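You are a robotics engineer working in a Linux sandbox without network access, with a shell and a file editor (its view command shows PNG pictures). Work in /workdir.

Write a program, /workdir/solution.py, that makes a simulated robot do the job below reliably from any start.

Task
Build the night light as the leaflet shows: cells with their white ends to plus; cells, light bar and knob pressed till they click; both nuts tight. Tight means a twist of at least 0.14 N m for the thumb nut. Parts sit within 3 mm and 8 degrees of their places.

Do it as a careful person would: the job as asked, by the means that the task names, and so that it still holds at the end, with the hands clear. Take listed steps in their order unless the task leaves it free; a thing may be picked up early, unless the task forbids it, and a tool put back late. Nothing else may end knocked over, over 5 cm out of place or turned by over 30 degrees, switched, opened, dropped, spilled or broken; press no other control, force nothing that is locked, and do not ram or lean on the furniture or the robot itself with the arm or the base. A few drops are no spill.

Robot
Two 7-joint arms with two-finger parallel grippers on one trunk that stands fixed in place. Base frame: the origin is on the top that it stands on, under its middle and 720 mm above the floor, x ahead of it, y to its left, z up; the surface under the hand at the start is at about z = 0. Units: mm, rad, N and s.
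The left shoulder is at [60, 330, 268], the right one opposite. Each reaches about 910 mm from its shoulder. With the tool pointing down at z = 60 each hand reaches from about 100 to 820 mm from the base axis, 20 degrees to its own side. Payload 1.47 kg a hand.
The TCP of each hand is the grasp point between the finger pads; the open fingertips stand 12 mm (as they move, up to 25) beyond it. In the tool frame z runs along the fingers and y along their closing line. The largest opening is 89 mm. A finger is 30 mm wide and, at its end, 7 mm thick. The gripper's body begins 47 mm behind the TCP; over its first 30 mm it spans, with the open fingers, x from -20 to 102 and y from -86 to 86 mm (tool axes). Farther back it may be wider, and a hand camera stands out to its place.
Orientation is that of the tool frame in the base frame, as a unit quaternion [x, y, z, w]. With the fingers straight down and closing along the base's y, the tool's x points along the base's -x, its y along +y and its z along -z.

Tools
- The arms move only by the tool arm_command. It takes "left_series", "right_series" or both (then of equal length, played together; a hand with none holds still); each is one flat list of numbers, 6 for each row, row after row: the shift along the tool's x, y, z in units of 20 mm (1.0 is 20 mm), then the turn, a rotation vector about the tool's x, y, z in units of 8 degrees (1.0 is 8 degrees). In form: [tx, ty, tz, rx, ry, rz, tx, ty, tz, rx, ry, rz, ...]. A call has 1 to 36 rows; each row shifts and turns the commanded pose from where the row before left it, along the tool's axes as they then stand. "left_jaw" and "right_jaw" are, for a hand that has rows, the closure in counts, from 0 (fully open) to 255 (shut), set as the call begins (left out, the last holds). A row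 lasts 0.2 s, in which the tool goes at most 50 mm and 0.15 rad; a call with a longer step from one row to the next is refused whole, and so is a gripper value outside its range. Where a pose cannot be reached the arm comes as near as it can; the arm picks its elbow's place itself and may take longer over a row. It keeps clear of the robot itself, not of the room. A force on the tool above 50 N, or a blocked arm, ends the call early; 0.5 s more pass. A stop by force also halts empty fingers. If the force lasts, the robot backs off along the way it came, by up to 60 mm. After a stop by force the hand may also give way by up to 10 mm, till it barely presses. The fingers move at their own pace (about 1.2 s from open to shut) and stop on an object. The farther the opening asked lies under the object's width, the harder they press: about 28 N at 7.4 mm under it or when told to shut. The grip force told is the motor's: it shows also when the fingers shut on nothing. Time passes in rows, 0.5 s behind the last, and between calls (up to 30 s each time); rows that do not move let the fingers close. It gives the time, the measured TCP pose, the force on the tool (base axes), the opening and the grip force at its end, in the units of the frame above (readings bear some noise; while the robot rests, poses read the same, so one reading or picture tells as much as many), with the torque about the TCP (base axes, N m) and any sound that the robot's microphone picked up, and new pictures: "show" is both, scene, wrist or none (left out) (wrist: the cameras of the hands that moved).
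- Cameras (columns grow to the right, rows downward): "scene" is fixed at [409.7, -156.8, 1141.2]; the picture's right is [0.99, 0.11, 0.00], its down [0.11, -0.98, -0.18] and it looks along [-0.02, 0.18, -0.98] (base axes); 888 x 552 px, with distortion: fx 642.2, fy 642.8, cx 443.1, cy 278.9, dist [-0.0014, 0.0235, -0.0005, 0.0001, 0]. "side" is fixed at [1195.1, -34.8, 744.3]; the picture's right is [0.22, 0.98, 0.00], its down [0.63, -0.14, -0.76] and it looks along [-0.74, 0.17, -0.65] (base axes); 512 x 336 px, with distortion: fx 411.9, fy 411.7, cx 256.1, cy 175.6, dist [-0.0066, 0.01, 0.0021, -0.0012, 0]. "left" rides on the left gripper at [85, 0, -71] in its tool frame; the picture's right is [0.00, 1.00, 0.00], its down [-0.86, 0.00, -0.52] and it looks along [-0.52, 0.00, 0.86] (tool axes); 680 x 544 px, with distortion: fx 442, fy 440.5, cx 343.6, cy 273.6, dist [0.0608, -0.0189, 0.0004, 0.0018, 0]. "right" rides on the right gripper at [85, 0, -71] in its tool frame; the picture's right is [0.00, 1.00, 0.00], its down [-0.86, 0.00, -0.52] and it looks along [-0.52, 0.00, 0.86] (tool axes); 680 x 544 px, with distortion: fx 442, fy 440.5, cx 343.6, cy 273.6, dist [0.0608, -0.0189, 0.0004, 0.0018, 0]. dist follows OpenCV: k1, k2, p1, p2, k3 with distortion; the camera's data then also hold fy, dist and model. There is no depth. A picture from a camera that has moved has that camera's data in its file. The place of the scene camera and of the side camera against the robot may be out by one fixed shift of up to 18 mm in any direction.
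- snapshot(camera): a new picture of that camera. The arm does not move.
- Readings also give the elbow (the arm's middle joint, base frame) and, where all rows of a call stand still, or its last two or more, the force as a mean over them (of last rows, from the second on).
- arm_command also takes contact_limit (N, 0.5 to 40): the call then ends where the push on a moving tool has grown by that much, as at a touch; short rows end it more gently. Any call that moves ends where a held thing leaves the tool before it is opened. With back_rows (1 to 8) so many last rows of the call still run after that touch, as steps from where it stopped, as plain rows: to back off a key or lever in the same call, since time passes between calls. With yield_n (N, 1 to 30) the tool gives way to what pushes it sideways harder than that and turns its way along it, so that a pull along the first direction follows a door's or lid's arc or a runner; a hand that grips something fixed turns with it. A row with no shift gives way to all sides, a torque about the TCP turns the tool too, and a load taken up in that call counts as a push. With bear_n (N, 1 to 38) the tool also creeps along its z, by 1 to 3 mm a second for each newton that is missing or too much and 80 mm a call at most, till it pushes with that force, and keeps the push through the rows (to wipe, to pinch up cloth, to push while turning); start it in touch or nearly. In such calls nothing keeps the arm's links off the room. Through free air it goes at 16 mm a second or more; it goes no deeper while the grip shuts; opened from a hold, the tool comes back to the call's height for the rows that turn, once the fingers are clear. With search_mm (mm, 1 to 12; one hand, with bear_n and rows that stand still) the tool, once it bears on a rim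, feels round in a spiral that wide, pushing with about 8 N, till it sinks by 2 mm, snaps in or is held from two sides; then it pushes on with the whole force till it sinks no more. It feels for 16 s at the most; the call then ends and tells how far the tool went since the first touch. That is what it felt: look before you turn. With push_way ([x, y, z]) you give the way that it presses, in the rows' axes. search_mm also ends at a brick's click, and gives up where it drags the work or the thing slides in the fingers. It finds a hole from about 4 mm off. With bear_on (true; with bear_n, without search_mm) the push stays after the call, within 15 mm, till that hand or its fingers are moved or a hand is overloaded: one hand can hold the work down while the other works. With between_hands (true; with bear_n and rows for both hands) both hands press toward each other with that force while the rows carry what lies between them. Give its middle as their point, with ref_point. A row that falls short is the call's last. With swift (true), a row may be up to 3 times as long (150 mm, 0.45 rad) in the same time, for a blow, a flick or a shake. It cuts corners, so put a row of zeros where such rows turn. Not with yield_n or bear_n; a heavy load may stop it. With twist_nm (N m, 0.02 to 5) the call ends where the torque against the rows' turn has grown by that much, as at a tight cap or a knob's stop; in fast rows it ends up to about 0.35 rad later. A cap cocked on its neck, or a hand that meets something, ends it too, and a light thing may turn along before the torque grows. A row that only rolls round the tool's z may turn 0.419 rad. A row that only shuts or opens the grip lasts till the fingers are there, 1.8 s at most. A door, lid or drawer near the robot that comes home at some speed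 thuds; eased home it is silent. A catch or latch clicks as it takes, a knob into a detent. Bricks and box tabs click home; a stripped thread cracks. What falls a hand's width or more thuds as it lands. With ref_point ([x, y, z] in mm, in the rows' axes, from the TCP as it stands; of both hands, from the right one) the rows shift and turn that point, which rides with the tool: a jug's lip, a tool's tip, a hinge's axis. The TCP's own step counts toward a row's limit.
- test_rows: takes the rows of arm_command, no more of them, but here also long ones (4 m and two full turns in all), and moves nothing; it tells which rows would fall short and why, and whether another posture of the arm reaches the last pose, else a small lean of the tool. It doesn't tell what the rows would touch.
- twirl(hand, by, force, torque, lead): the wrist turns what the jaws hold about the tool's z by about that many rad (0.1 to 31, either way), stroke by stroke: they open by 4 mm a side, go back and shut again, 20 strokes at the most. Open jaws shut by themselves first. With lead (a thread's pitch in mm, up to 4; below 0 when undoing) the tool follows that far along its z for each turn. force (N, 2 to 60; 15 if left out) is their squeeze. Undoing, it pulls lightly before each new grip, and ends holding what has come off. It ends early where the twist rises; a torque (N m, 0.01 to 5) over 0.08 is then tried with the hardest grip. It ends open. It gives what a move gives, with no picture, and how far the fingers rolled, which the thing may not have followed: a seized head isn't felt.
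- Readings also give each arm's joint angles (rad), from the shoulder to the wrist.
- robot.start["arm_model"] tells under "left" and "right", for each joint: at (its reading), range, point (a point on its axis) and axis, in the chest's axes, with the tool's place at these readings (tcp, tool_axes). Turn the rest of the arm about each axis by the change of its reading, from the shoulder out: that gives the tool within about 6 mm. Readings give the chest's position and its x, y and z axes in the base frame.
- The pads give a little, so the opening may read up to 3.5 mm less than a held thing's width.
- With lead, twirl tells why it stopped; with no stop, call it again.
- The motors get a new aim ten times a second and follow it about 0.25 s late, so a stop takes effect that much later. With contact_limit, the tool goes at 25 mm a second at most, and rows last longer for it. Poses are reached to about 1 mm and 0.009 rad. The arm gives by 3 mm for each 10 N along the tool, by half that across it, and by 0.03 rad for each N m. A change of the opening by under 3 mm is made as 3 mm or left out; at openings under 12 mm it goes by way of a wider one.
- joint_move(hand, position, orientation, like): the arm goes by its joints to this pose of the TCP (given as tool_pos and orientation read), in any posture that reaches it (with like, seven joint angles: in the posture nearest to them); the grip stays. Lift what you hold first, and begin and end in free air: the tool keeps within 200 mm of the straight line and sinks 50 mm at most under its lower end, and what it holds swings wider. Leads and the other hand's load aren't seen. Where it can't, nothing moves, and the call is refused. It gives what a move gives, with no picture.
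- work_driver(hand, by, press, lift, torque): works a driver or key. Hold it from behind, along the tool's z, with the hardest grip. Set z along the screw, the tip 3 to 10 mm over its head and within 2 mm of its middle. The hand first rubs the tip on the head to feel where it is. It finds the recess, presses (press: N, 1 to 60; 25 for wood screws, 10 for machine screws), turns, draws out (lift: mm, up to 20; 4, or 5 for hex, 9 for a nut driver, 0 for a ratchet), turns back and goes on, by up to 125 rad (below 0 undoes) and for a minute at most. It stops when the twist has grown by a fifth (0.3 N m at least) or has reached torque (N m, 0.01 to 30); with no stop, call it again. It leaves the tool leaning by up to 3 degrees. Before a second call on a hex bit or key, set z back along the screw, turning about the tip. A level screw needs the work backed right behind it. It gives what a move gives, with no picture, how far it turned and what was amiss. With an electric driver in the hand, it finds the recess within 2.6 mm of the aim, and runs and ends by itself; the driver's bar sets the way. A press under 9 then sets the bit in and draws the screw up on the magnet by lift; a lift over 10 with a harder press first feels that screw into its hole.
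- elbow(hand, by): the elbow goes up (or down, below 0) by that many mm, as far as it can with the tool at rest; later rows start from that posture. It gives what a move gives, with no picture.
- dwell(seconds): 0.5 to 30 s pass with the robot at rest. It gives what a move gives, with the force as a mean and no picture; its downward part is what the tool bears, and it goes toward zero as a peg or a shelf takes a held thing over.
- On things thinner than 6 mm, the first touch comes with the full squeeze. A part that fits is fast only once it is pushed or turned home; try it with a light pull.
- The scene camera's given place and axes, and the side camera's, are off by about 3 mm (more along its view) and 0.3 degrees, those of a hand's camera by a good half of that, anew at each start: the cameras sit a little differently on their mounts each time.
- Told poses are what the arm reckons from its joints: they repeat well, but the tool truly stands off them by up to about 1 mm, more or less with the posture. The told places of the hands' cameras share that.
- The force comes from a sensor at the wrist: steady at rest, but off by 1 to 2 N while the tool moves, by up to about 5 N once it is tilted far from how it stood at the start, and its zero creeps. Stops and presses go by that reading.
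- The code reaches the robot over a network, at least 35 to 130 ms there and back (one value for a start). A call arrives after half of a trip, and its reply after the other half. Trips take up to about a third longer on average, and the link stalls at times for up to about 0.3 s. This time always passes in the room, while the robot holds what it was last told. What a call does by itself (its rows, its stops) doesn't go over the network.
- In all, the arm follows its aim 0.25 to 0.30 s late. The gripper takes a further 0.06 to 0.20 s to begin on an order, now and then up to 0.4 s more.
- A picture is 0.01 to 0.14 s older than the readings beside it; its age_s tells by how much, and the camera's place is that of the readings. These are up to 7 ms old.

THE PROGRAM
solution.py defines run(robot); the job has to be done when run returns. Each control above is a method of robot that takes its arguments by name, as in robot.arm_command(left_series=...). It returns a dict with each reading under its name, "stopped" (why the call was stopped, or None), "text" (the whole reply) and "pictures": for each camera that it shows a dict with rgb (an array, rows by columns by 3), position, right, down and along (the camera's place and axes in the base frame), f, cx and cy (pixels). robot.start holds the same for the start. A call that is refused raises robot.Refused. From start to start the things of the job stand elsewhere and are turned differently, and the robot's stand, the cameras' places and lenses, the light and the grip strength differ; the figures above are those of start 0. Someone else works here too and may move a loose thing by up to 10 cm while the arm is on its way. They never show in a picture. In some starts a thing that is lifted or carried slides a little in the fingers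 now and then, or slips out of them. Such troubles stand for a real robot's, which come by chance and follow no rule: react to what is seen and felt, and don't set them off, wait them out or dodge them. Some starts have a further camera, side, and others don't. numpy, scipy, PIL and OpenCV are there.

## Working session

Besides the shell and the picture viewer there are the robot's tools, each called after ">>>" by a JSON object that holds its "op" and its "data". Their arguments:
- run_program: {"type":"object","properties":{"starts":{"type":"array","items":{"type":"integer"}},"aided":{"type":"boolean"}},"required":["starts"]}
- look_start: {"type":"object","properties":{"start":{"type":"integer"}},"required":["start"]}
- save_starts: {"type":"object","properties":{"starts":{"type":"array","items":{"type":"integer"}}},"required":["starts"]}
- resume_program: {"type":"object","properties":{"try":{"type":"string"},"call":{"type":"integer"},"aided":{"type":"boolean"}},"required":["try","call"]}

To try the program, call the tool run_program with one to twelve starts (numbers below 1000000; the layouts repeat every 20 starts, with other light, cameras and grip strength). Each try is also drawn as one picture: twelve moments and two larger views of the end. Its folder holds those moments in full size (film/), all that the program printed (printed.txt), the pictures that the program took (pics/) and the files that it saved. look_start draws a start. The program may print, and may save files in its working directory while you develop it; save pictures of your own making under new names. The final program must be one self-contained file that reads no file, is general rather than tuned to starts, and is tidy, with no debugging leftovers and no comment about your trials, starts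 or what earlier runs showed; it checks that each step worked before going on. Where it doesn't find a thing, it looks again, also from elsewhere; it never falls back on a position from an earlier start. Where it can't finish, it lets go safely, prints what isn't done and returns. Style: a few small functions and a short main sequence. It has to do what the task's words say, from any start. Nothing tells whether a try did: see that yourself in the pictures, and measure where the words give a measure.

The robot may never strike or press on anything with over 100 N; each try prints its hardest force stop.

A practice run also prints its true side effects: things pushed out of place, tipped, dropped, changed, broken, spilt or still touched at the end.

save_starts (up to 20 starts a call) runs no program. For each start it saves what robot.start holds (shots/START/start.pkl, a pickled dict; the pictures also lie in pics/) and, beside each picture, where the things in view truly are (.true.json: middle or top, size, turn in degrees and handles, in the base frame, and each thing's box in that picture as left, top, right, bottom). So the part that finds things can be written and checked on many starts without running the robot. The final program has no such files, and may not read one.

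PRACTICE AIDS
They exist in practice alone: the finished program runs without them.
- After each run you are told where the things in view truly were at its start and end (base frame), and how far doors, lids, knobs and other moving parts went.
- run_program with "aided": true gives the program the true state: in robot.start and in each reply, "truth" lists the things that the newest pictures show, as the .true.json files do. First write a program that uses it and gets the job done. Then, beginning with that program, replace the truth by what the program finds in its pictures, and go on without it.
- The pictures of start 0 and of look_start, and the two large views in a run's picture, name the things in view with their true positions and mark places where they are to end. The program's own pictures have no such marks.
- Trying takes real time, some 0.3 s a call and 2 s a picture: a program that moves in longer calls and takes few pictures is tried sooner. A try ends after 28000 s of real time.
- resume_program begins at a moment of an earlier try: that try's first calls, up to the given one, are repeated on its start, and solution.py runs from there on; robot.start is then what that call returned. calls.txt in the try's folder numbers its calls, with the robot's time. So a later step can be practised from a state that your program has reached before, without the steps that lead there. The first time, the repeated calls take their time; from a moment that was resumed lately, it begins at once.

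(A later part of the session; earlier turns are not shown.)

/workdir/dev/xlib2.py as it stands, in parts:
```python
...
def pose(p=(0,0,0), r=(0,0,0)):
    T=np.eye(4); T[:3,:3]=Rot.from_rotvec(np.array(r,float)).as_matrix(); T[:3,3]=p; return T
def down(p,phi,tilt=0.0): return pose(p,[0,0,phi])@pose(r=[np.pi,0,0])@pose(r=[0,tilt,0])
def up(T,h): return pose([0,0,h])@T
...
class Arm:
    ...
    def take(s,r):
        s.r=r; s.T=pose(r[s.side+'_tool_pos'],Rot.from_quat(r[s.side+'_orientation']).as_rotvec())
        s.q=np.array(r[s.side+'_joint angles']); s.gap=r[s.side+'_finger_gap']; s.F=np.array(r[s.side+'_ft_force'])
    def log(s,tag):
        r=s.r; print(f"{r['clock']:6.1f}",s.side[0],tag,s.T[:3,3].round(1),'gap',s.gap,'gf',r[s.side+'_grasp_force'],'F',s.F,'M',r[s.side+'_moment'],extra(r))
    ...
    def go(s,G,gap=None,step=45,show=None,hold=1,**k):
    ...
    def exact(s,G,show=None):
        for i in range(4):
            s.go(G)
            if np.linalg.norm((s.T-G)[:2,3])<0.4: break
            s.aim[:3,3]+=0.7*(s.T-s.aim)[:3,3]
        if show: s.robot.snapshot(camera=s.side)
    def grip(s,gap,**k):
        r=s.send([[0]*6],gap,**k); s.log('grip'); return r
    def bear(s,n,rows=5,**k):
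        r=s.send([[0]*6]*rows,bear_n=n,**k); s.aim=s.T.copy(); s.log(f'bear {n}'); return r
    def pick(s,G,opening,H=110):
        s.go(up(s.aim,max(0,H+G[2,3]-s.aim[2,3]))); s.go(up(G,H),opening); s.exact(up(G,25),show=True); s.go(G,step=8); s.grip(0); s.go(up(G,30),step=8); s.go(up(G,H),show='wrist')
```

View /workdir/v/a.png

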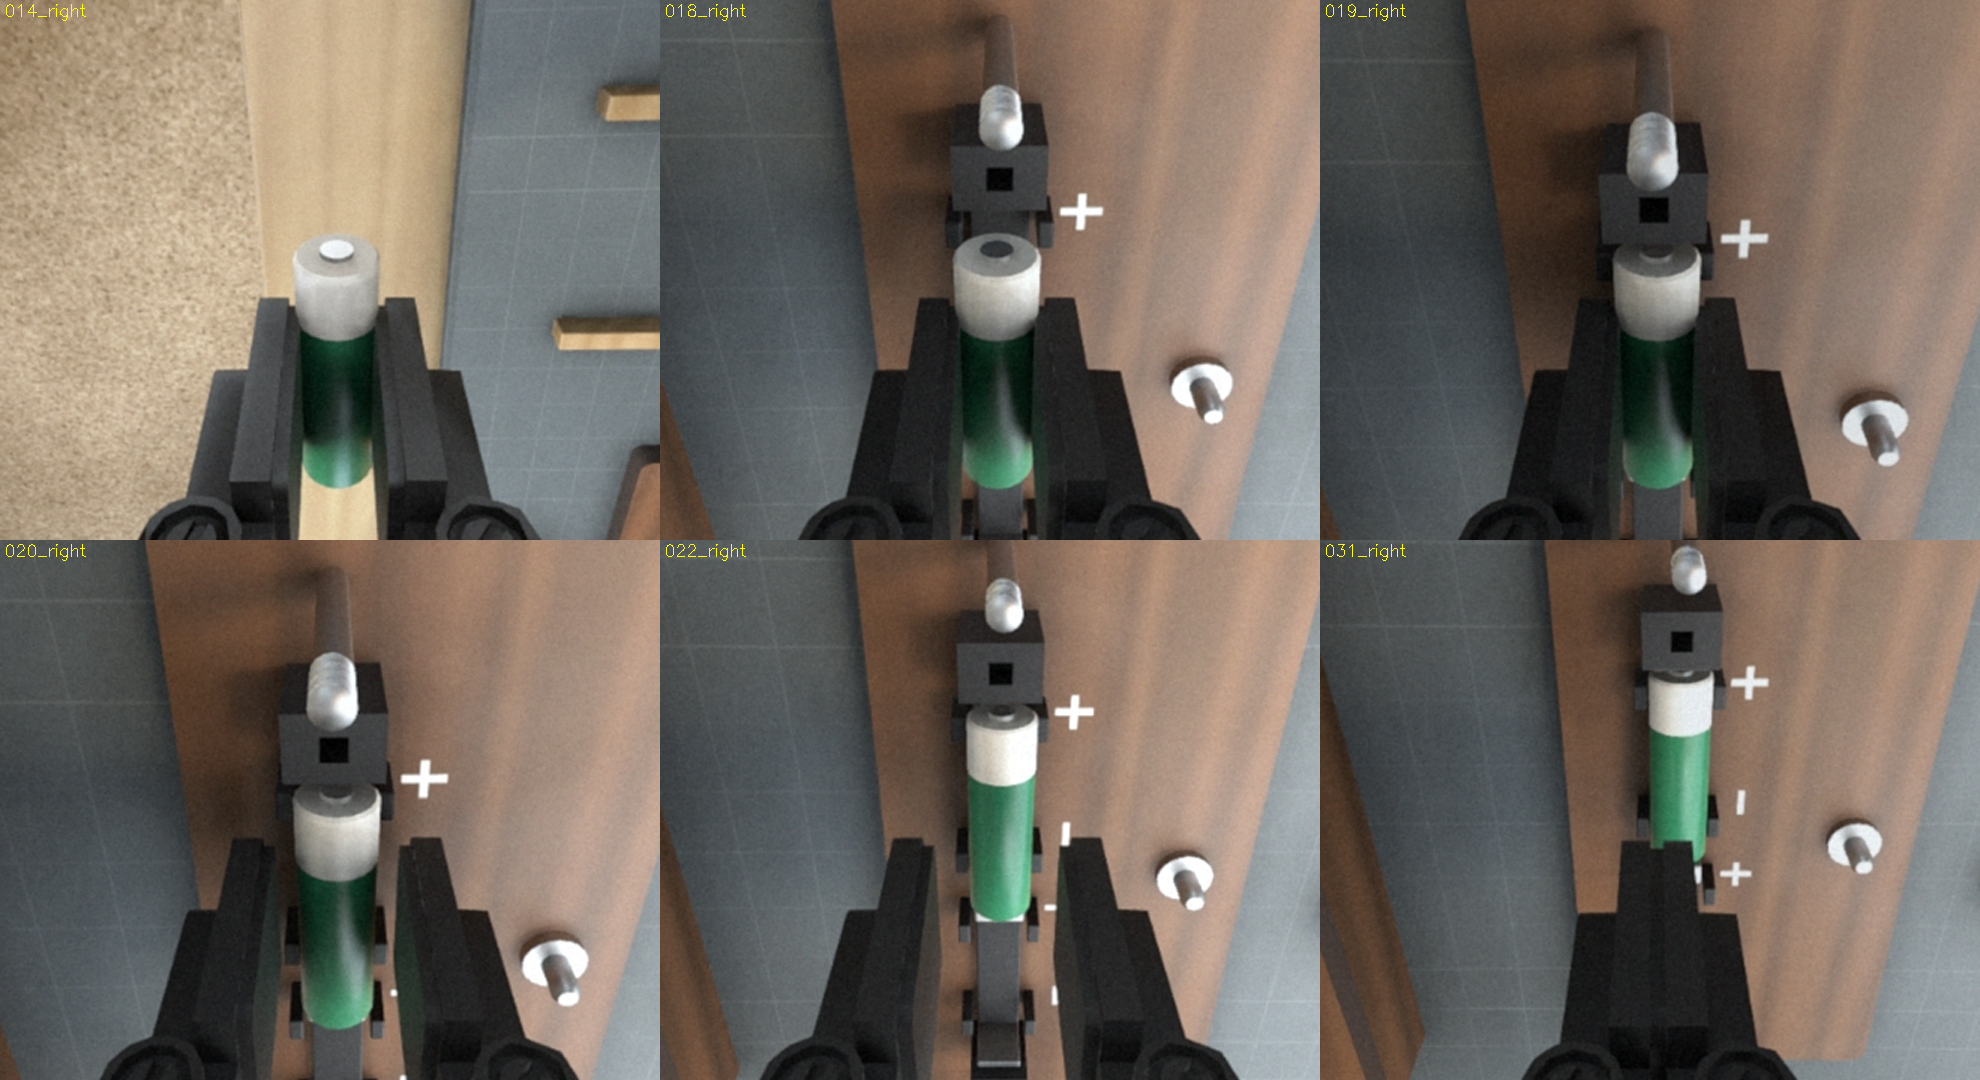

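```bash
cd /workdir
cat > dev/kin.py <<'E'
import numpy as np,pickle
from scipy.spatial.transform import Rotation as Rot
def chain(m,q):
    T=np.eye(4); pts=[];ax=[]
    for a,p,d in zip(np.array(m['axis']),np.array(m['point']),np.array(q)-m['at']):
        pts.append(T[:3,:3]@p+T[:3,3]); ax.append(T[:3,:3]@a)
        S=np.eye(4); S[:3,:3]=Rot.from_rotvec(a*d).as_matrix(); S[:3,3]=p-S[:3,:3]@p; T=T@S
    return np.array(pts),np.array(ax),T[:3,:3]@m['tcp']+T[:3,3]
if __name__=='__main__':
    m=pickle.load(open('/workdir/shots/12/start.pkl','rb'))['arm_model']['right']
    pts,ax,tcp=chain(m,[1.203, 0.731, -0.572, 1.642, 0.461, 0.908, -1.101]); print(tcp+[0,0,268])
    J=np.cross(ax,tcp-pts).T; K=np.array([1500,1500,1000,1000,1000,800,800])*1e3
    C=J@np.diag(1/K)@J.T; print(C.round(3)); print(C@[-12.1,-8.7,35.6],'seen 2.0 2.7 21.6')
E
python3 dev/kin.py
```

```text
[504.9037196   72.68662461  54.57840968]
[[ 0.405 -0.177  0.198]
 [-0.177  0.481  0.147]
 [ 0.198  0.147  0.358]]
[3.69875629 3.19949095 9.06240425] seen 2.0 2.7 21.6
```

```bash
cd /workdir
cat >> dev/xlib2.py <<'E'
    def give(s):
        m=s.robot.start['arm_model'][s.side]; T=np.eye(4); pts=[];ax=[]
        for a,p,d in zip(np.array(m['axis']),np.array(m['point']),s.q-m['at']):
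            pts.append(T[:3,:3]@p+T[:3,3]); ax.append(T[:3,:3]@a)
            T=T@pose(p)@pose(r=a*d)@pose(-p)
        J=np.cross(ax,T[:3,:3]@m['tcp']+T[:3,3]-np.array(pts)).T
        return J@np.diag(1e-3/np.array([1500,1500,1000,1000,1000,800,800]))@J.T+np.diag([.15,.15,.3])
    def push(s,n,**k):
        d=-s.give()@(np.array([0,0,n])-s.F); return s.go(pose(d)@s.aim,step=1.5,hold=2,**k)
    def press(s,top=36):
        for n in range(4,top+1,4):
            r=s.push(n)
            if 'heard' in r['text']: break
        s.push(0)
    def rebase(s,h=30,gap=None):
        s.go(up(s.aim,h),gap,hold=2); s.aim=s.T.copy()
def tr(A,name): print([(t['name'],t['centre'],t['yaw'],t['tilt'],t['foot_top_z']) for t in A.r['truth'] if name in t['name'] or 'base' in t['name']])
E
cat > dev/x4.py <<'E'
def run(robot):
    R=Arm(robot,'right'); L=Arm(robot,'left'); pi=np.pi
    L.go(down([400,520,340],pi))
    def base():
        t=[t for t in R.r['truth'] if 'base' in t['name']][0]; return pose([*t['centre'][:2],10],[0,0,np.radians(t['yaw'])])
    R.pick(down([590,-105,19+24.5],pi/2),50)
    G=down([502,100,38.5+24.5],pi/2)
    R.go(up(G,85)); R.exact(up(G,14),show=True); R.go(G,step=1,contact_limit=4,show='wrist')
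    R.press(); R.grip(46); R.rebase(); R.go(up(G,80),show='wrist'); tr(R,'bar')
    R.pick(down([385,100,30+21.7],pi/2),72,H=90)
    G=base()@down([0,18,20+11+21.7],0)
    R.go(up(G,90)); R.exact(up(G,55),show=True); R.go(G,step=1.5,contact_limit=5,show='wrist')
    R.push(8); R.push(0); R.grip(72); R.rebase(); R.go(up(G,80),show='wrist'); tr(R,'cover')
    R.pick(down([440,-80,28+25.3],0),36,H=90)
    G=base()@down([-84,18,49+6+25.3],-pi/2)
    R.go(up(G,50)); R.exact(up(G,14),show=True); R.go(G,step=1,contact_limit=3,show='wrist')
    R.push(4)
    for k in range(3):
        r=robot.twirl(hand='right',by=25,lead=0.8,torque=0.2); R.take(r); R.log('twirl'); print(r['text'] if k==0 else '')
    R.aim=R.T.copy(); R.rebase(); R.go(up(G,70),show='wrist'); tr(R,'nut')
E
cat dev/xlib2.py dev/x4.py > solution.py
```

```text
(no output)
```

>>> {"op": "run_program", "data": {"starts": [6], "aided": true}}

```text
start 6: the program ran to its end; ended at 265 s after 65 calls; force stops 0; side effects: none; picture: runs/006_start6/film.png
truly, at the start (base frame, mm): slotted cover middle [385.0, 100.0, 29.0], turned 90.0 degrees; forest panel middle [580.0, 305.0, 38.0], turned 90.0 degrees; mountain panel middle [495.0, 305.0, 52.0], turned 90.0 degrees; sun panel middle [408.0, 305.0, 68.0], turned 90.0 degrees; battery cell middle [529.0, -153.0, 17.0], turned 86.0 degrees; battery cell middle [612.0, -181.0, 17.0], turned 10.0 degrees; light bar middle [590.0, -105.0, 20.0], turned 90.0 degrees; thumb nut middle [440.0, -145.0, 29.0], turned 90.0 degrees; thumb nut middle [440.0, -80.0, 29.0], turned 90.0 degrees; dimmer knob middle [440.0, -211.0, 8.0], turned -132.0 degrees; night light leaflet middle [196.0, 67.0, 133.0], turned 88.0 degrees; night light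 base middle [520.0, 100.0, 39.0], turned 90.0 degrees; night light kit board middle [490.0, 100.0, 14.0], turned 90.0 degrees
truly, at the end (base frame, mm): slotted cover middle [384.0, 100.0, 29.0], turned 90.0 degrees; forest panel middle [580.0, 305.0, 38.0], turned 90.0 degrees; mountain panel middle [495.0, 305.0, 52.0], turned 90.0 degrees; sun panel middle [409.0, 305.0, 68.0], turned 90.0 degrees; battery cell middle [529.0, -153.0, 17.0], turned 86.0 degrees; battery cell middle [612.0, -181.0, 17.0], turned 10.0 degrees; light bar middle [589.0, 47.0, 40.0], turned 25.0 degrees; thumb nut middle [440.0, -145.0, 29.0], turned 90.0 degrees; thumb nut middle [513.0, 11.0, 65.0], turned 25.0 degrees; dimmer knob middle [440.0, -211.0, 8.0], turned -132.0 degrees; night light base middle [597.0, 30.0, 39.0], turned 25.0 degrees; night light kit board middle [490.0, 100.0, 14.0], turned 90.0 degrees; night light leaflet middle [196.0, 67.0, 133.0], turned 88.0 degrees
01, 0.03, 0.0] 
  87.6 r go err [0.1 0.6 0.3] [440.1 -79.4  83.6] gap 22.0 gf 27.9 F [ 0.3  0.  -0.3] M [0.0, 0.06, -0.01] 
  88.8 r go err [ 0.3 -0.2  0.8] [440.3 -80.2 144.1] gap 22.0 gf 27.9 F [ 0.3 -0.2 -0.5] M [0.03, 0.05, -0.01] 
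  90.3 r go err [-0.6  0.4  0.3] [504.4  16.4 140.6] gap 22.0 gf 28.3 F [ 0.2 -0.2  0.2] M [0.04, 0.05, 0.0] 
  91.3 r go err [ 0.2 -0.1  0.2] [505.2  15.9 104.5] gap 22.0 gf 28.5 F [ 0.5  0.2 -0.4] M [-0.03, 0.09, -0.01] 
  94.4 r go err [ 0.2 -0.4  4. ] [505.2  15.6  94.3] gap 22.0 gf 27.6 F [ 0.3 -0.3  0.7] M [0.0, 0.05, 0.0] stopped in row 12 (right hand): the force on the tool changed by as much as was asked; the commanded pose now lies on the row's line, as far along as the tool got
  95.8 r go err [0.4 0.7 2.1] [505.2  15.6  94.3] gap 22.0 gf 28.2 F [0.7 0.  3.5] M [-0.04, 0.1, 0.0] 
 158.2 r twirl [504.3  14.8  92.6] gap 32.9 gf 0.0 F [ 0.4 -0.4  0. ] M [0.05, 0.07, 0.0] fingers rolled: 18.326 | strokes: 7
clock: 158.2
left_tool_pos: [400.0, 519.4, 340.4]
left_orientation: [-0.001, 1.0, -0.001, 0.0]
left_ft_force: [0.2, -0.3, -0.2]
left_mean force: [0.2, -0.29, -0.22]
left_moment: [0.05, 0.02, 0.0]
left_finger_gap: 88.9
left_grasp_force: 0.1
left_joint angles: [-0.293, -0.307, -0.182, 2.026, -0.054, 1.419, 2.684]
left_elbow: [20.0, 327.9, 563.0]
right_tool_pos: [504.3, 14.8, 92.6]
right_orientation: [-0.259, 0.966, 0.006, -0.002]
right_ft_force: [0.4, -0.4, 0.0]
right_mean force: [0.34, -0.36, -0.03]
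right_moment: [0.05, 0.07, 0.0]
right_finger_gap: 32.9
right_grasp_force: 0.0
right_joint angles: [1.098, 0.518, -0.503, 1.819, 0.33, 0.888, 3.058]
right_elbow: [167.0, -176.9, 500.0]
chest position: [0.0, 0.1, 268.0]
chest axes: [[1.0, 0.0, 0.0], [0.0, 1.0, 0.0], [0.0, 0.0, 1.0]]
fingers rolled: 18.326
strokes: 7
 218.9 r twirl [504.2  14.3  91.4] gap 33.9 gf 0.1 F [ 0.5 -0.4  0.3] M [0.07, 0.08, -0.01] fingers rolled: 15.708 | strokes: 6

 262.2 r twirl [507.   15.   92.1] gap 32.9 gf 0.1 F [ 0.6 -0.1  0.2] M [0.0, 0.11, 0.0] fingers rolled: 4.939 | strokes: 5 | stopped: the twist at the wrist rose to the torque asked for

 263.4 r go err [-0.2 -0.1  0. ] [506.8  14.9 122.1] gap 32.9 gf 0.1 F [0.5 0.  0. ] M [0.0, 0.08, -0.01] 
 265.0 r go err [ 0.3 -0.8 -0.2] [505.3  15.2 160.1] gap 32.9 gf 0.1 F [ 0.7 -0.1  0.1] M [0.01, 0.11, 0.0] 
[('thumb nut', [440.0, -145.0, 29.0], 90.0, 0, [22.0, 36.0]), ('thumb nut', [513.0, 11.0, 65.0], 25.0, 0, [58.0, 72.0]), ('night light base', [597.0, 30.0, 39.0], 25.0, 0, [10.0, 68.0])]
```

```bash
cd /workdir; cat runs/006_start6/printed.txt | grep -v '^left\|^right\|^chest' | cut -c1-420 | sed 's/; the commanded pose now.*//; s/ (right hand): the force on the tool changed by as much as was asked//'; ls runs/006_start6/pics | grep png | tr '\n' ' '
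```

```text
  10.4 l go err [ 0.2 -0.6  0.5] [400.2 519.4 340.5] gap 88.9 gf 0.1 F [ 0.  -0.1 -0.1] M [0.03, 0.01, 0.0] 
  11.4 r go err [ 0.   0.  -0.1] [ 373.6 -117.9  298.8] gap 88.9 gf 0.1 F [ 0.   0.  -0.1] M [-0.01, 0.01, 0.0] 
  14.7 r go err [-0.6 -0.1 -0.4] [ 589.4 -105.1  153.1] gap 50.0 gf 0.0 F [0.4 0.  0.3] M [0.0, 0.07, 0.0] 
  15.9 r go err [-0.1 -0.2 -0.2] [ 589.9 -105.2   68.3] gap 50.0 gf 0.2 F [ 0.4 -0.1  0. ] M [0.01, 0.06, -0.01] 
  17.5 r go err [-0.6 -0.1 -0.4] [ 589.4 -105.1   43.1] gap 50.0 gf 0.1 F [ 0.1 -0.2  0.2] M [0.02, 0.02, -0.01] 
  18.9 r grip [ 589.2 -105.1   44.1] gap 36.0 gf 28.1 F [ 0.  -0.1  0.2] M [-0.01, 0.01, 0.0] 
  20.6 r go err [-0.7 -0.1  0.7] [ 589.3 -105.1   74.2] gap 36.0 gf 27.7 F [ 0.4  0.3 -0.2] M [-0.04, 0.07, -0.01] 
  21.8 r go err [-0.5  0.2  0.5] [ 589.5 -104.8  154. ] gap 36.0 gf 28.0 F [ 0.2  0.1 -0.4] M [-0.01, 0.03, -0.01] 
  23.9 r go err [-0.7  0.3  0.2] [501.3 100.3 148.2] gap 36.0 gf 28.3 F [ 0.2  0.1 -0.2] M [0.0, 0.04, 0.0] 
  25.1 r go err [-0.7  0.1 -0.2] [501.3 100.1  76.8] gap 36.0 gf 27.8 F [ 0.4  0.  -0.3] M [0.01, 0.07, -0.01] 
  26.1 r go err [-0.6  0.5  0.4] [501.4 100.5  77.4] gap 36.0 gf 27.8 F [ 0.3  0.  -0.2] M [0.0, 0.05, -0.01] 
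  27.1 r go err [ 0.  -0.5  0.2] [502.   99.5  77.2] gap 36.0 gf 28.1 F [0.2 0.3 0. ] M [-0.05, 0.04, 0.0] 
  28.1 r go err [ 0.  -0.5  0.2] [502.   99.5  77.2] gap 36.0 gf 27.7 F [0.1 0.1 0. ] M [-0.02, 0.02, -0.01] 
  31.5 r go err [0.3 0.2 6. ] [502.3 100.2  69. ] gap 36.0 gf 28.0 F [ 0.  -0.1  0.5] M [0.05, 0.02, 0.0] stopped in row 14
  32.9 r go err [0.3 0.5 2.3] [502.  100.   68.8] gap 36.0 gf 27.4 F [0.7 0.1 3. ] M [0.05, 0.08, -0.02] 
  34.5 r go err [0.9 1.3 5.7] [502.   99.9  68.8] gap 36.0 gf 27.4 F [0.1 0.3 6.5] M [-0.01, 0.13, -0.01] 
  36.1 r go err [2.3 2.3 9.4] [502.3 100.1  68.7] gap 36.0 gf 27.6 F [-0.4 -0.3 11.9] M [-0.09, 0.21, -0.02] 
  37.7 r go err [ 3.3  2.8 11.8] [502.4  99.8  68.1] gap 36.0 gf 27.4 F [ 0.4 -0.2 14.2] M [-0.01, 0.16, -0.01] 
  39.3 r go err [ 4.2  4.1 15.3] [502.4  99.9  67.5] gap 36.0 gf 27.8 F [ 0.5 -0.1 18.4] M [-0.18, 0.31, -0.01] heard: snap
  42.3 r go err [0.4 1.2 2.3] [502.5 100.   67.6] gap 36.0 gf 27.8 F [-0.8 -0.8  4.1] M [0.16, -0.01, -0.03] 
  43.8 r grip [502.5 100.   67.5] gap 45.8 gf 0.1 F [ 0.4 -0.1 -0.2] M [0.02, 0.08, 0.0] 
  45.0 r go err [ 0.6 -0.3 -0.3] [502.7  98.5  95. ] gap 45.8 gf 0.1 F [ 0.7 -0.1 -0.3] M [0.02, 0.11, 0.0] 
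  46.2 r go err [ 0.  -0.2  0.4] [502.   99.8 143.4] gap 45.8 gf 0.1 F [ 0.2 -0.1  0.1] M [0.02, 0.04, 0.0] 
[('light bar', [503.0, 100.0, 40.0], 90.0, 0, [33.0, 47.0]), ('night light base', [521.0, 100.0, 39.0], 90.0, 0, [10.0, 68.0])]
  47.2 r go err [ 0.  -0.1  0.2] [502.   99.9 143.2] gap 45.8 gf 0.0 F [0.3 0.  0.1] M [0.01, 0.05, -0.01] 
  48.6 r go err [-1.1  0.1  0.1] [383.9 100.1 141.8] gap 72.1 gf 0.0 F [0.4 0.  0.3] M [0.0, 0.07, 0.0] 
  49.8 r go err [-0.1  0.   0.2] [384.9 100.   76.9] gap 72.1 gf 0.0 F [ 0.3 -0.2  0.1] M [0.03, 0.06, -0.01] 
  51.5 r go err [-0.3  0.7  0.1] [384.7 100.7  51.8] gap 72.1 gf 0.1 F [ 0.4 -0.1  0. ] M [0.01, 0.05, -0.01] 
  53.2 r grip [384.8 100.7  52. ] gap 57.7 gf 27.2 F [0.4 0.  0.2] M [0.13, 0.02, -0.01] 
  54.5 r go err [-0.1  0.3  0.7] [384.9 100.3  82.4] gap 43.8 gf 1.0 F [ 0.3  0.1 -0.1] M [-0.02, 0.06, -0.02] stopped in row 5 (right hand): the held thing left the tool; the commanded pose is now the measured one
  55.7 r go err [-0.3 -0.7  0.6] [384.7  99.3 142.3] gap 0.0 gf 19.8 F [ 0.1  0.  -0.1] M [0.0, 0.03, -0.01] 
  57.2 r go err [ 0.9 -0.7  0.4] [503.9  99.3 153.1] gap 0.0 gf 20.4 F [0.2 0.  0.1] M [-0.01, 0.04, 0.0] 
  58.2 r go err [-0.4  0.1 -0.2] [502.6 100.1 117.5] gap 0.0 gf 20.0 F [0.2 0.  0.1] M [0.0, 0.04, 0.0] 
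  59.2 r go err [-0.2  0.2  0.3] [502.8 100.2 118. ] gap 0.0 gf 19.9 F [0.1 0.  0. ] M [0.0, 0.02, 0.0] 
  66.8 r go err [ 0.1 -0.4  9. ] [503.1  99.6  71.7] gap 0.0 gf 21.6 F [0.2 0.  0.8] M [-0.03, 0.06, -0.01] stopped in row 35
  68.6 r go err [1.2 1.2 5.1] [503.   99.5  71.7] gap 0.0 gf 22.2 F [ 0.2 -0.3  6.6] M [-0.11, 0.07, 0.0] 
  70.4 r go err [-0.1  0.3  0.4] [503.2  99.5  71.7] gap 0.0 gf 21.8 F [-0.8  1.1  2.7] M [-0.02, 0.06, -0.01] 
  72.2 r grip [504.3  99.4  71.2] gap 72.4 gf 0.2 F [ 0.4 -0.4  0.1] M [0.05, 0.08, 0.0] 
  73.4 r go err [ 0.4  0.5 -0.3] [503.7  99.7 101. ] gap 72.4 gf 0.2 F [ 0.4  0.1 -0.1] M [-0.01, 0.07, 0.0] 
  74.5 r go err [0.  0.2 1.2] [503.  100.2 143.9] gap 72.4 gf 0.0 F [0.3 0.  0.2] M [-0.01, 0.05, 0.0] 
[('slotted cover', [384.0, 100.0, 29.0], 90.0, 0, [10.0, 48.0]), ('night light base', [523.0, 100.0, 39.0], 90.0, 0, [10.0, 68.0])]
  75.5 r go err [-0.3 -0.1 -0.3] [502.7  99.9 143. ] gap 72.4 gf 0.0 F [ 0.3 -0.1  0.1] M [0.01, 0.05, -0.01] 
  78.8 r go err [ 0.1 -0.3 -0.4] [440.1 -80.3 142.9] gap 36.4 gf 0.1 F [ 0.4 -0.1  0.1] M [0.02, 0.08, -0.01] 
  79.9 r go err [-0.3 -0.4  0. ] [439.7 -80.4  78.3] gap 36.4 gf 0.1 F [0.2 0.  0.1] M [0.01, 0.04, 0.0] 
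  81.0 r go err [ 0.2  0.6 -0.2] [440.2 -79.4  78.1] gap 36.4 gf 0.1 F [ 0.2 -0.3  0.3] M [0.04, 0.03, -0.01] 
  82.0 r go err [ 0.8 -0.5  0. ] [440.8 -80.5  78.3] gap 36.4 gf 0.0 F [ 0.2 -0.2  0. ] M [0.04, 0.05, 0.0] 
  83.0 r go err [-0.7  0.1 -0.1] [439.3 -79.9  78.2] gap 36.4 gf 0.0 F [ 0.5 -0.1 -0.2] M [0.02, 0.08, -0.01] 
  84.6 r go err [-0.5  0.   0.2] [439.5 -80.   53.5] gap 36.4 gf 0.0 F [0.1 0.1 0.1] M [-0.01, 0.02, 0.0] 
  86.0 r grip [439.5 -80.   53.6] gap 22.0 gf 27.3 F [0.  0.1 0.2] M [-0.01, 0.03, 0.0] 
  87.6 r go err [0.1 0.6 0.3] [440.1 -79.4  83.6] gap 22.0 gf 27.9 F [ 0.3  0.  -0.3] M [0.0, 0.06, -0.01] 
  88.8 r go err [ 0.3 -0.2  0.8] [440.3 -80.2 144.1] gap 22.0 gf 27.9 F [ 0.3 -0.2 -0.5] M [0.03, 0.05, -0.01] 
  90.3 r go err [-0.6  0.4  0.3] [504.4  16.4 140.6] gap 22.0 gf 28.3 F [ 0.2 -0.2  0.2] M [0.04, 0.05, 0.0] 
  91.3 r go err [ 0.2 -0.1  0.2] [505.2  15.9 104.5] gap 22.0 gf 28.5 F [ 0.5  0.2 -0.4] M [-0.03, 0.09, -0.01] 
  94.4 r go err [ 0.2 -0.4  4. ] [505.2  15.6  94.3] gap 22.0 gf 27.6 F [ 0.3 -0.3  0.7] M [0.0, 0.05, 0.0] stopped in row 12
  95.8 r go err [0.4 0.7 2.1] [505.2  15.6  94.3] gap 22.0 gf 28.2 F [0.7 0.  3.5] M [-0.04, 0.1, 0.0] 
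 158.2 r twirl [504.3  14.8  92.6] gap 32.9 gf 0.0 F [ 0.4 -0.4  0. ] M [0.05, 0.07, 0.0] fingers rolled: 18.326 | strokes: 7
clock: 158.2
fingers rolled: 18.326
strokes: 7
 218.9 r twirl [504.2  14.3  91.4] gap 33.9 gf 0.1 F [ 0.5 -0.4  0.3] M [0.07, 0.08, -0.01] fingers rolled: 15.708 | strokes: 6

 262.2 r twirl [507.   15.   92.1] gap 32.9 gf 0.1 F [ 0.6 -0.1  0.2] M [0.0, 0.11, 0.0] fingers rolled: 4.939 | strokes: 5 | stopped: the twist at the wrist rose to the torque asked for

 263.4 r go err [-0.2 -0.1  0. ] [506.8  14.9 122.1] gap 32.9 gf 0.1 F [0.5 0.  0. ] M [0.0, 0.08, -0.01] 
 265.0 r go err [ 0.3 -0.8 -0.2] [505.3  15.2 160.1] gap 32.9 gf 0.1 F [ 0.7 -0.1  0.1] M [0.01, 0.11, 0.0] 
[('thumb nut', [440.0, -145.0, 29.0], 90.0, 0, [22.0, 36.0]), ('thumb nut', [513.0, 11.0, 65.0], 25.0, 0, [58.0, 72.0]), ('night light base', [597.0, 30.0, 39.0], 25.0, 0, [10.0, 68.0])]
000_left.png 000_right.png 000_scene.png 000_side.png 008_right.png 013_right.png 020_right.png 021_right.png 033_right.png 038_right.png 042_right.png 047_right.png 055_right.png 063_right.png 068_right.png 072_right.png 073_right.png 083_right.png 
```

```bash
cd /workdir
python3 mont.py 6 13,20,33,38,68,83 3 1
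```

```text
(no output)
```

View /workdir/v/a.png

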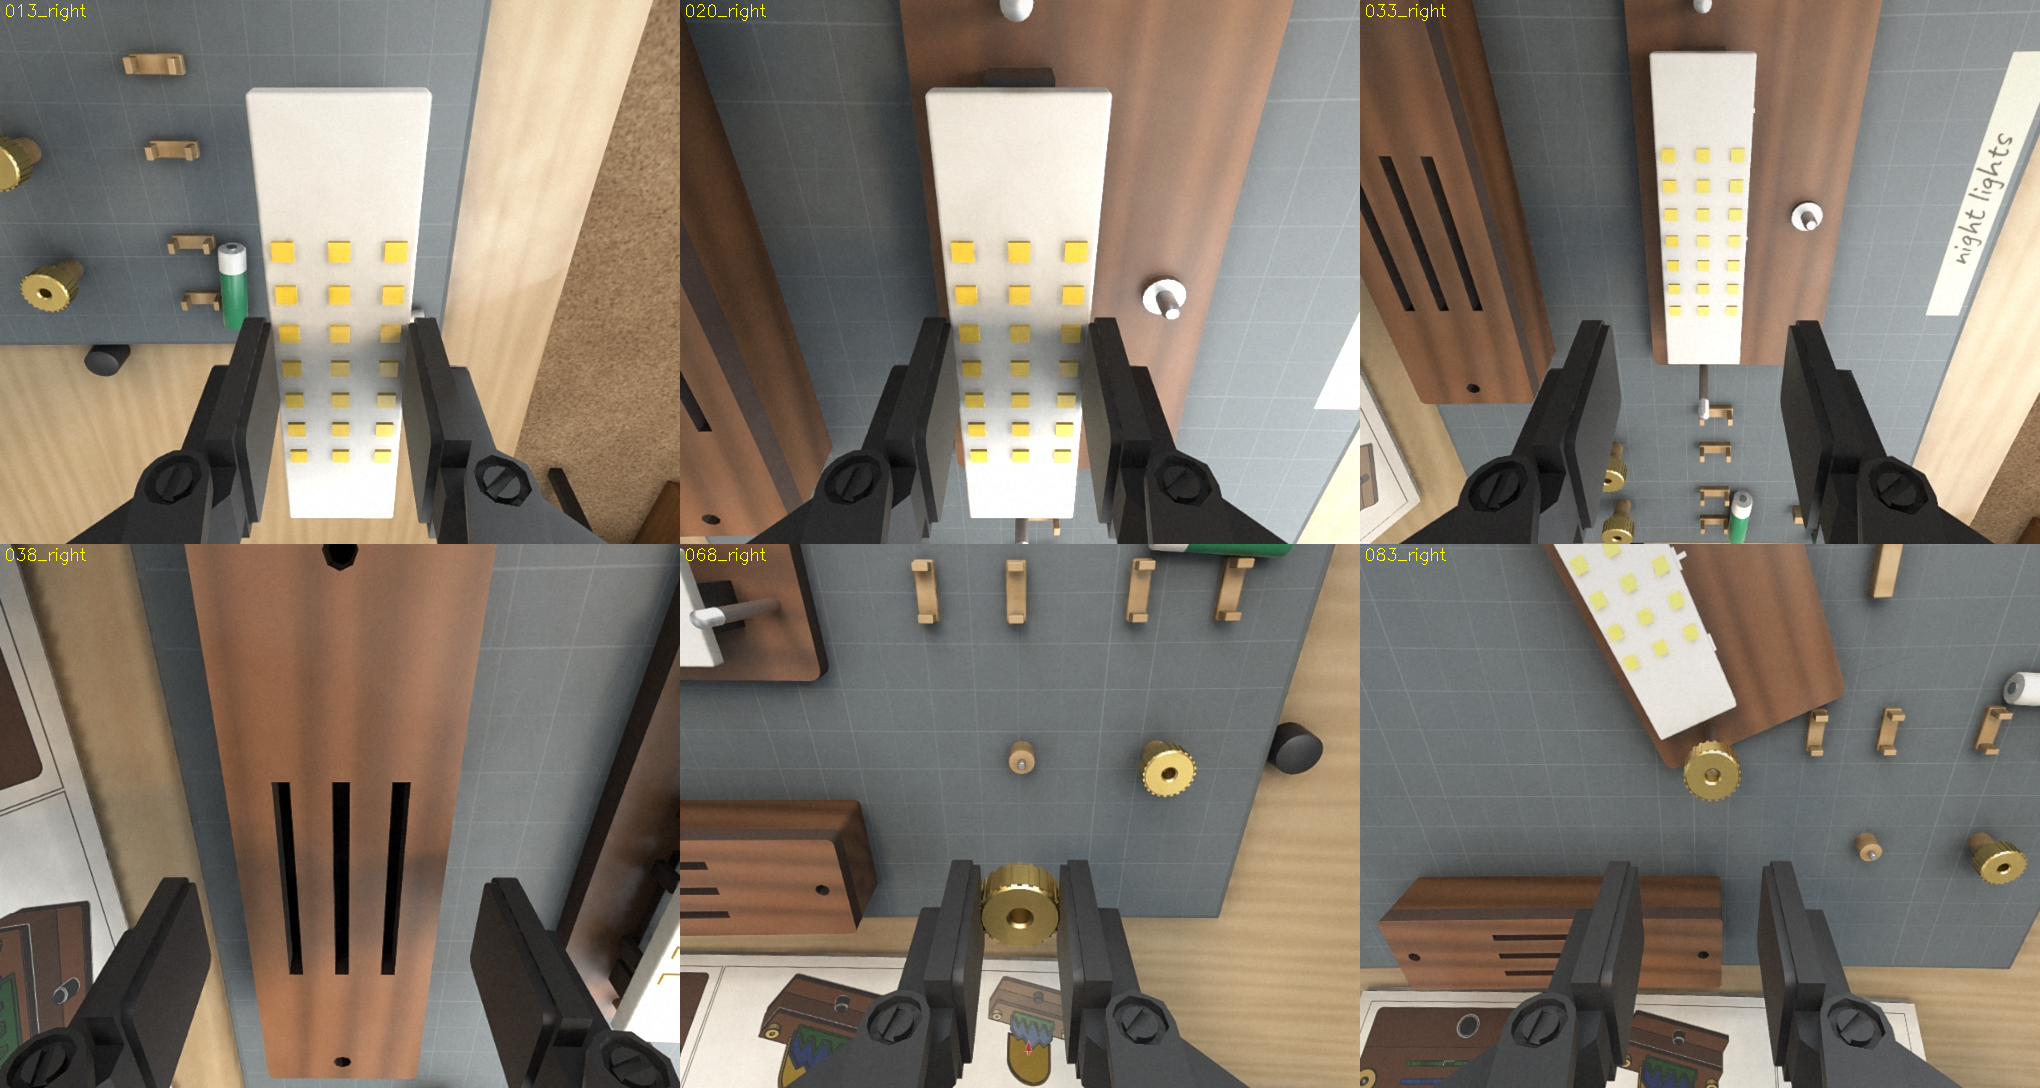

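```bash
cd /workdir; cat > dev/x5.py <<'E'
def run(robot):
    R=Arm(robot,'right'); L=Arm(robot,'left'); pi=np.pi
    L.go(down([450,450,340],pi/2))
    def base(A):
        t=[t for t in A.r['truth'] if 'base' in t['name']][0]; return pose([*t['centre'][:2],10],[0,0,np.radians(t['yaw'])])
    R.pick(down([385,100,30+21.7],pi/2),72,H=90)
    G=base(R)@down([0,18,20+10+21.7],0)
    R.go(up(G,90)); R.exact(up(G,55),show=True); R.go(G,step=1.5,contact_limit=5,show='wrist')
    R.push(8); R.push(0); R.grip(72); R.rebase(); R.go(up(G,80),show='wrist'); tr(R,'cover'); B=base(R)
    R.pick(down([440,-217,6+25.3],pi/2),32,H=100)
    # show the knob to the left camera
    L.go(down([520,200,300],pi/2,-0.9)); R.go(down([520,40,330],0,0.7)); robot.snapshot(camera='left'); L.go(down([450,450,340],pi/2))
    G=B@down([0,-30,13+6+25.3],-pi/2)@pose([-6,0,0])
    R.go(up(G,60)); R.exact(up(G,16),show=True); R.go(G,step=1,contact_limit=3,show='wrist')
    R.press(); R.grip(30); R.rebase(); R.go(up(G,80),show='wrist'); tr(R,'knob'); B=base(R)
    for name,x,h,v in (('forest',580,25,3),('mountain',495,62,18),('sun',408.5,95,33)):
        R.go(down([600,-150,200],0))
        L.pick(down([x,305,10+h+25.2],pi/2),20,H=130)
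        G=B@down([0,v,48-10+h+25.2],0)
        L.go(up(G,120)); L.go(up(G,40))
        R.go(down([680,100,150],0,-0.3),show='wrist'); R.go(down([600,-150,200],0))
        L.exact(up(G,15),show=True); L.go(up(G,-4),step=1,contact_limit=3,show='wrist')
        if L.T[2,3]>G[2,3]+4: L.bear(6,search_mm=3)
        L.grip(12); L.rebase(60); L.go(up(G,110),show='wrist'); tr(L,name)
E
cat dev/xlib2.py dev/x5.py > solution.py; cat > pr.sh <<'E'
#!/bin/bash
cat runs/$(printf %03d $1)_*/printed.txt | grep -v '^left\|^right\|^chest' | sed 's/; the commanded pose now.*//; s/ (.* hand): the force on the tool changed by as much as was asked//' | cut -c1-${2:-300}
E
chmod +x pr.sh
```

```text
(no output)
```

>>> {"op": "run_program", "data": {"starts": [26], "aided": true}}

```text
start 26: the program ran to its end; ended at 184 s after 123 calls; force stops 2, the hardest at 112 N; side effects: none; picture: runs/007_start26/film.png
truly, at the start (base frame, mm): slotted cover middle [385.0, 100.0, 29.0], turned 90.0 degrees; forest panel middle [580.0, 305.0, 38.0], turned 90.0 degrees; mountain panel middle [495.0, 305.0, 52.0], turned 90.0 degrees; sun panel middle [408.0, 305.0, 68.0], turned 90.0 degrees; battery cell middle [529.0, -153.0, 17.0], turned 86.0 degrees; battery cell middle [612.0, -181.0, 17.0], turned 10.0 degrees; light bar middle [590.0, -105.0, 20.0], turned 90.0 degrees; thumb nut middle [440.0, -145.0, 29.0], turned 90.0 degrees; thumb nut middle [440.0, -80.0, 29.0], turned 90.0 degrees; dimmer knob middle [440.0, -211.0, 8.0], turned -132.0 degrees; night light leaflet middle [196.0, 67.0, 133.0], turned 88.0 degrees; night light kit board middle [490.0, 100.0, 14.0], turned 90.0 degrees; night light base middle [520.0, 100.0, 39.0], turned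 90.0 degrees
truly, at the end (base frame, mm): slotted cover middle [504.0, 102.0, 39.0], turned 90.0 degrees; forest panel middle [520.0, 102.0, 77.0], turned 90.0 degrees; mountain panel middle [505.0, 102.0, 91.0], turned 90.0 degrees; sun panel middle [490.0, 102.0, 108.0], turned 90.0 degrees; battery cell middle [529.0, -153.0, 17.0], turned 86.0 degrees; battery cell middle [613.0, -181.0, 17.0], turned 10.0 degrees; light bar middle [590.0, -105.0, 20.0], turned 90.0 degrees; thumb nut middle [440.0, -145.0, 29.0], turned 90.0 degrees; thumb nut middle [440.0, -80.0, 29.0], turned 90.0 degrees; dimmer knob middle [552.0, 102.0, 32.0], turned 161.0 degrees; night light base middle [522.0, 102.0, 39.0], turned 90.0 degrees; night light kit board middle [490.0, 100.0, 14.0], turned 90.0 degrees; night light leaflet middle [196.0, 67.0, 133.0], turned 88.0 degrees
, 0.0] stops so far: 2, the hardest at 112 N
 160.8 l grip [408.6 305.1 130.5] gap 4.0 gf 25.9 F [0.1 0.1 0.1] M [0.02, -0.01, 0.0] stops so far: 2, the hardest at 112 N
 162.3 l go err [-0.3  0.3  0.4] [408.2 305.3 160.6] gap 4.0 gf 25.8 F [ 0.   0.  -0.6] M [0.01, 0.0, 0.0] stops so far: 2, the hardest at 112 N
 163.7 l go err [-0.3  0.1  0.6] [408.2 305.1 260.8] gap 4.0 gf 25.4 F [ 0.1 -0.1 -0.5] M [0.02, 0.02, -0.01] stops so far: 2, the hardest at 112 N
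 165.7 l go err [ 0.7 -0.3 -0.2] [489.7 101.7 288. ] gap 4.0 gf 25.8 F [ 0.  -0.1 -0.3] M [0.02, 0.0, 0.0] stops so far: 2, the hardest at 112 N
 166.8 l go err [-0.5  0.4  0. ] [488.5 102.4 208.2] gap 4.0 gf 26.2 F [ 0.1  0.  -0.7] M [0.01, 0.02, 0.0] stops so far: 2, the hardest at 112 N
 169.2 r go err [ -36.8 -106.9   21.5] [643.2  -6.9 171.5] gap 29.6 gf 0.1 F [ 0.4  0.  -0.5] M [0.02, 0.06, 0.0] stops so far: 2, the hardest at 112 N
 171.6 r go err [ -42.5 -107.5   10.8] [ 557.5 -257.5  210.8] gap 29.6 gf 0.0 F [-0.1  0.1  0.4] M [-0.01, 0.0, 0.0] stops so far: 2, the hardest at 112 N
 172.6 l go err [ 0.4 -0.4 -0.4] [489.4 101.6 182.8] gap 4.0 gf 25.5 F [-0.1  0.1 -0.5] M [-0.01, -0.01, 0.0] stops so far: 2, the hardest at 112 N
 173.6 l go err [0.  0.8 0.4] [489.  102.8 183.6] gap 4.0 gf 25.8 F [ 0.1  0.1 -0.4] M [0.0, 0.01, 0.0] stops so far: 2, the hardest at 112 N
 174.5 l go err [ 0.3 -0.4  0.3] [489.3 101.6 183.5] gap 4.0 gf 25.7 F [ 0.1  0.1 -0.5] M [-0.01, 0.01, 0.0] stops so far: 2, the hardest at 112 N
 175.5 l go err [ 0.2 -0.3  0.3] [489.2 101.7 183.5] gap 4.0 gf 25.6 F [ 0.1  0.  -0.2] M [0.01, 0.01, 0.0] stops so far: 2, the hardest at 112 N
 179.4 l go err [0.  0.1 5.5] [489.  102.1 169.7] gap 4.0 gf 25.8 F [ 0.  -0.1  0.5] M [0.02, 0.01, -0.01] stops so far: 2, the hardest at 112 N | stopped in row 17 (left hand): the force on the tool changed by as much as was asked; the commanded pose now lies on the row's line, as far along as the tool got
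 181.0 l grip [489.  102.1 169.7] gap 12.0 gf 0.2 F [0.  0.1 0.2] M [0.0, 0.01, 0.0] stops so far: 2, the hardest at 112 N
 182.3 l go err [ 0.1 -0.2  0.3] [489.1 101.9 230. ] gap 12.0 gf 0.1 F [ 0.  -0.1  0.2] M [0.02, -0.01, 0.0] stops so far: 2, the hardest at 112 N
 183.5 l go err [-0.1 -0.1  0.7] [488.9 101.9 278.9] gap 12.0 gf 0.0 F [-0.2 -0.1  0. ] M [0.04, -0.02, 0.0] stops so far: 2, the hardest at 112 N
[('sun panel', [490.0, 102.0, 108.0], 90.0, 0, [50.0, 166.0]), ('night light base', [522.0, 102.0, 39.0], 90.0, 0, [10.0, 68.0])]
```

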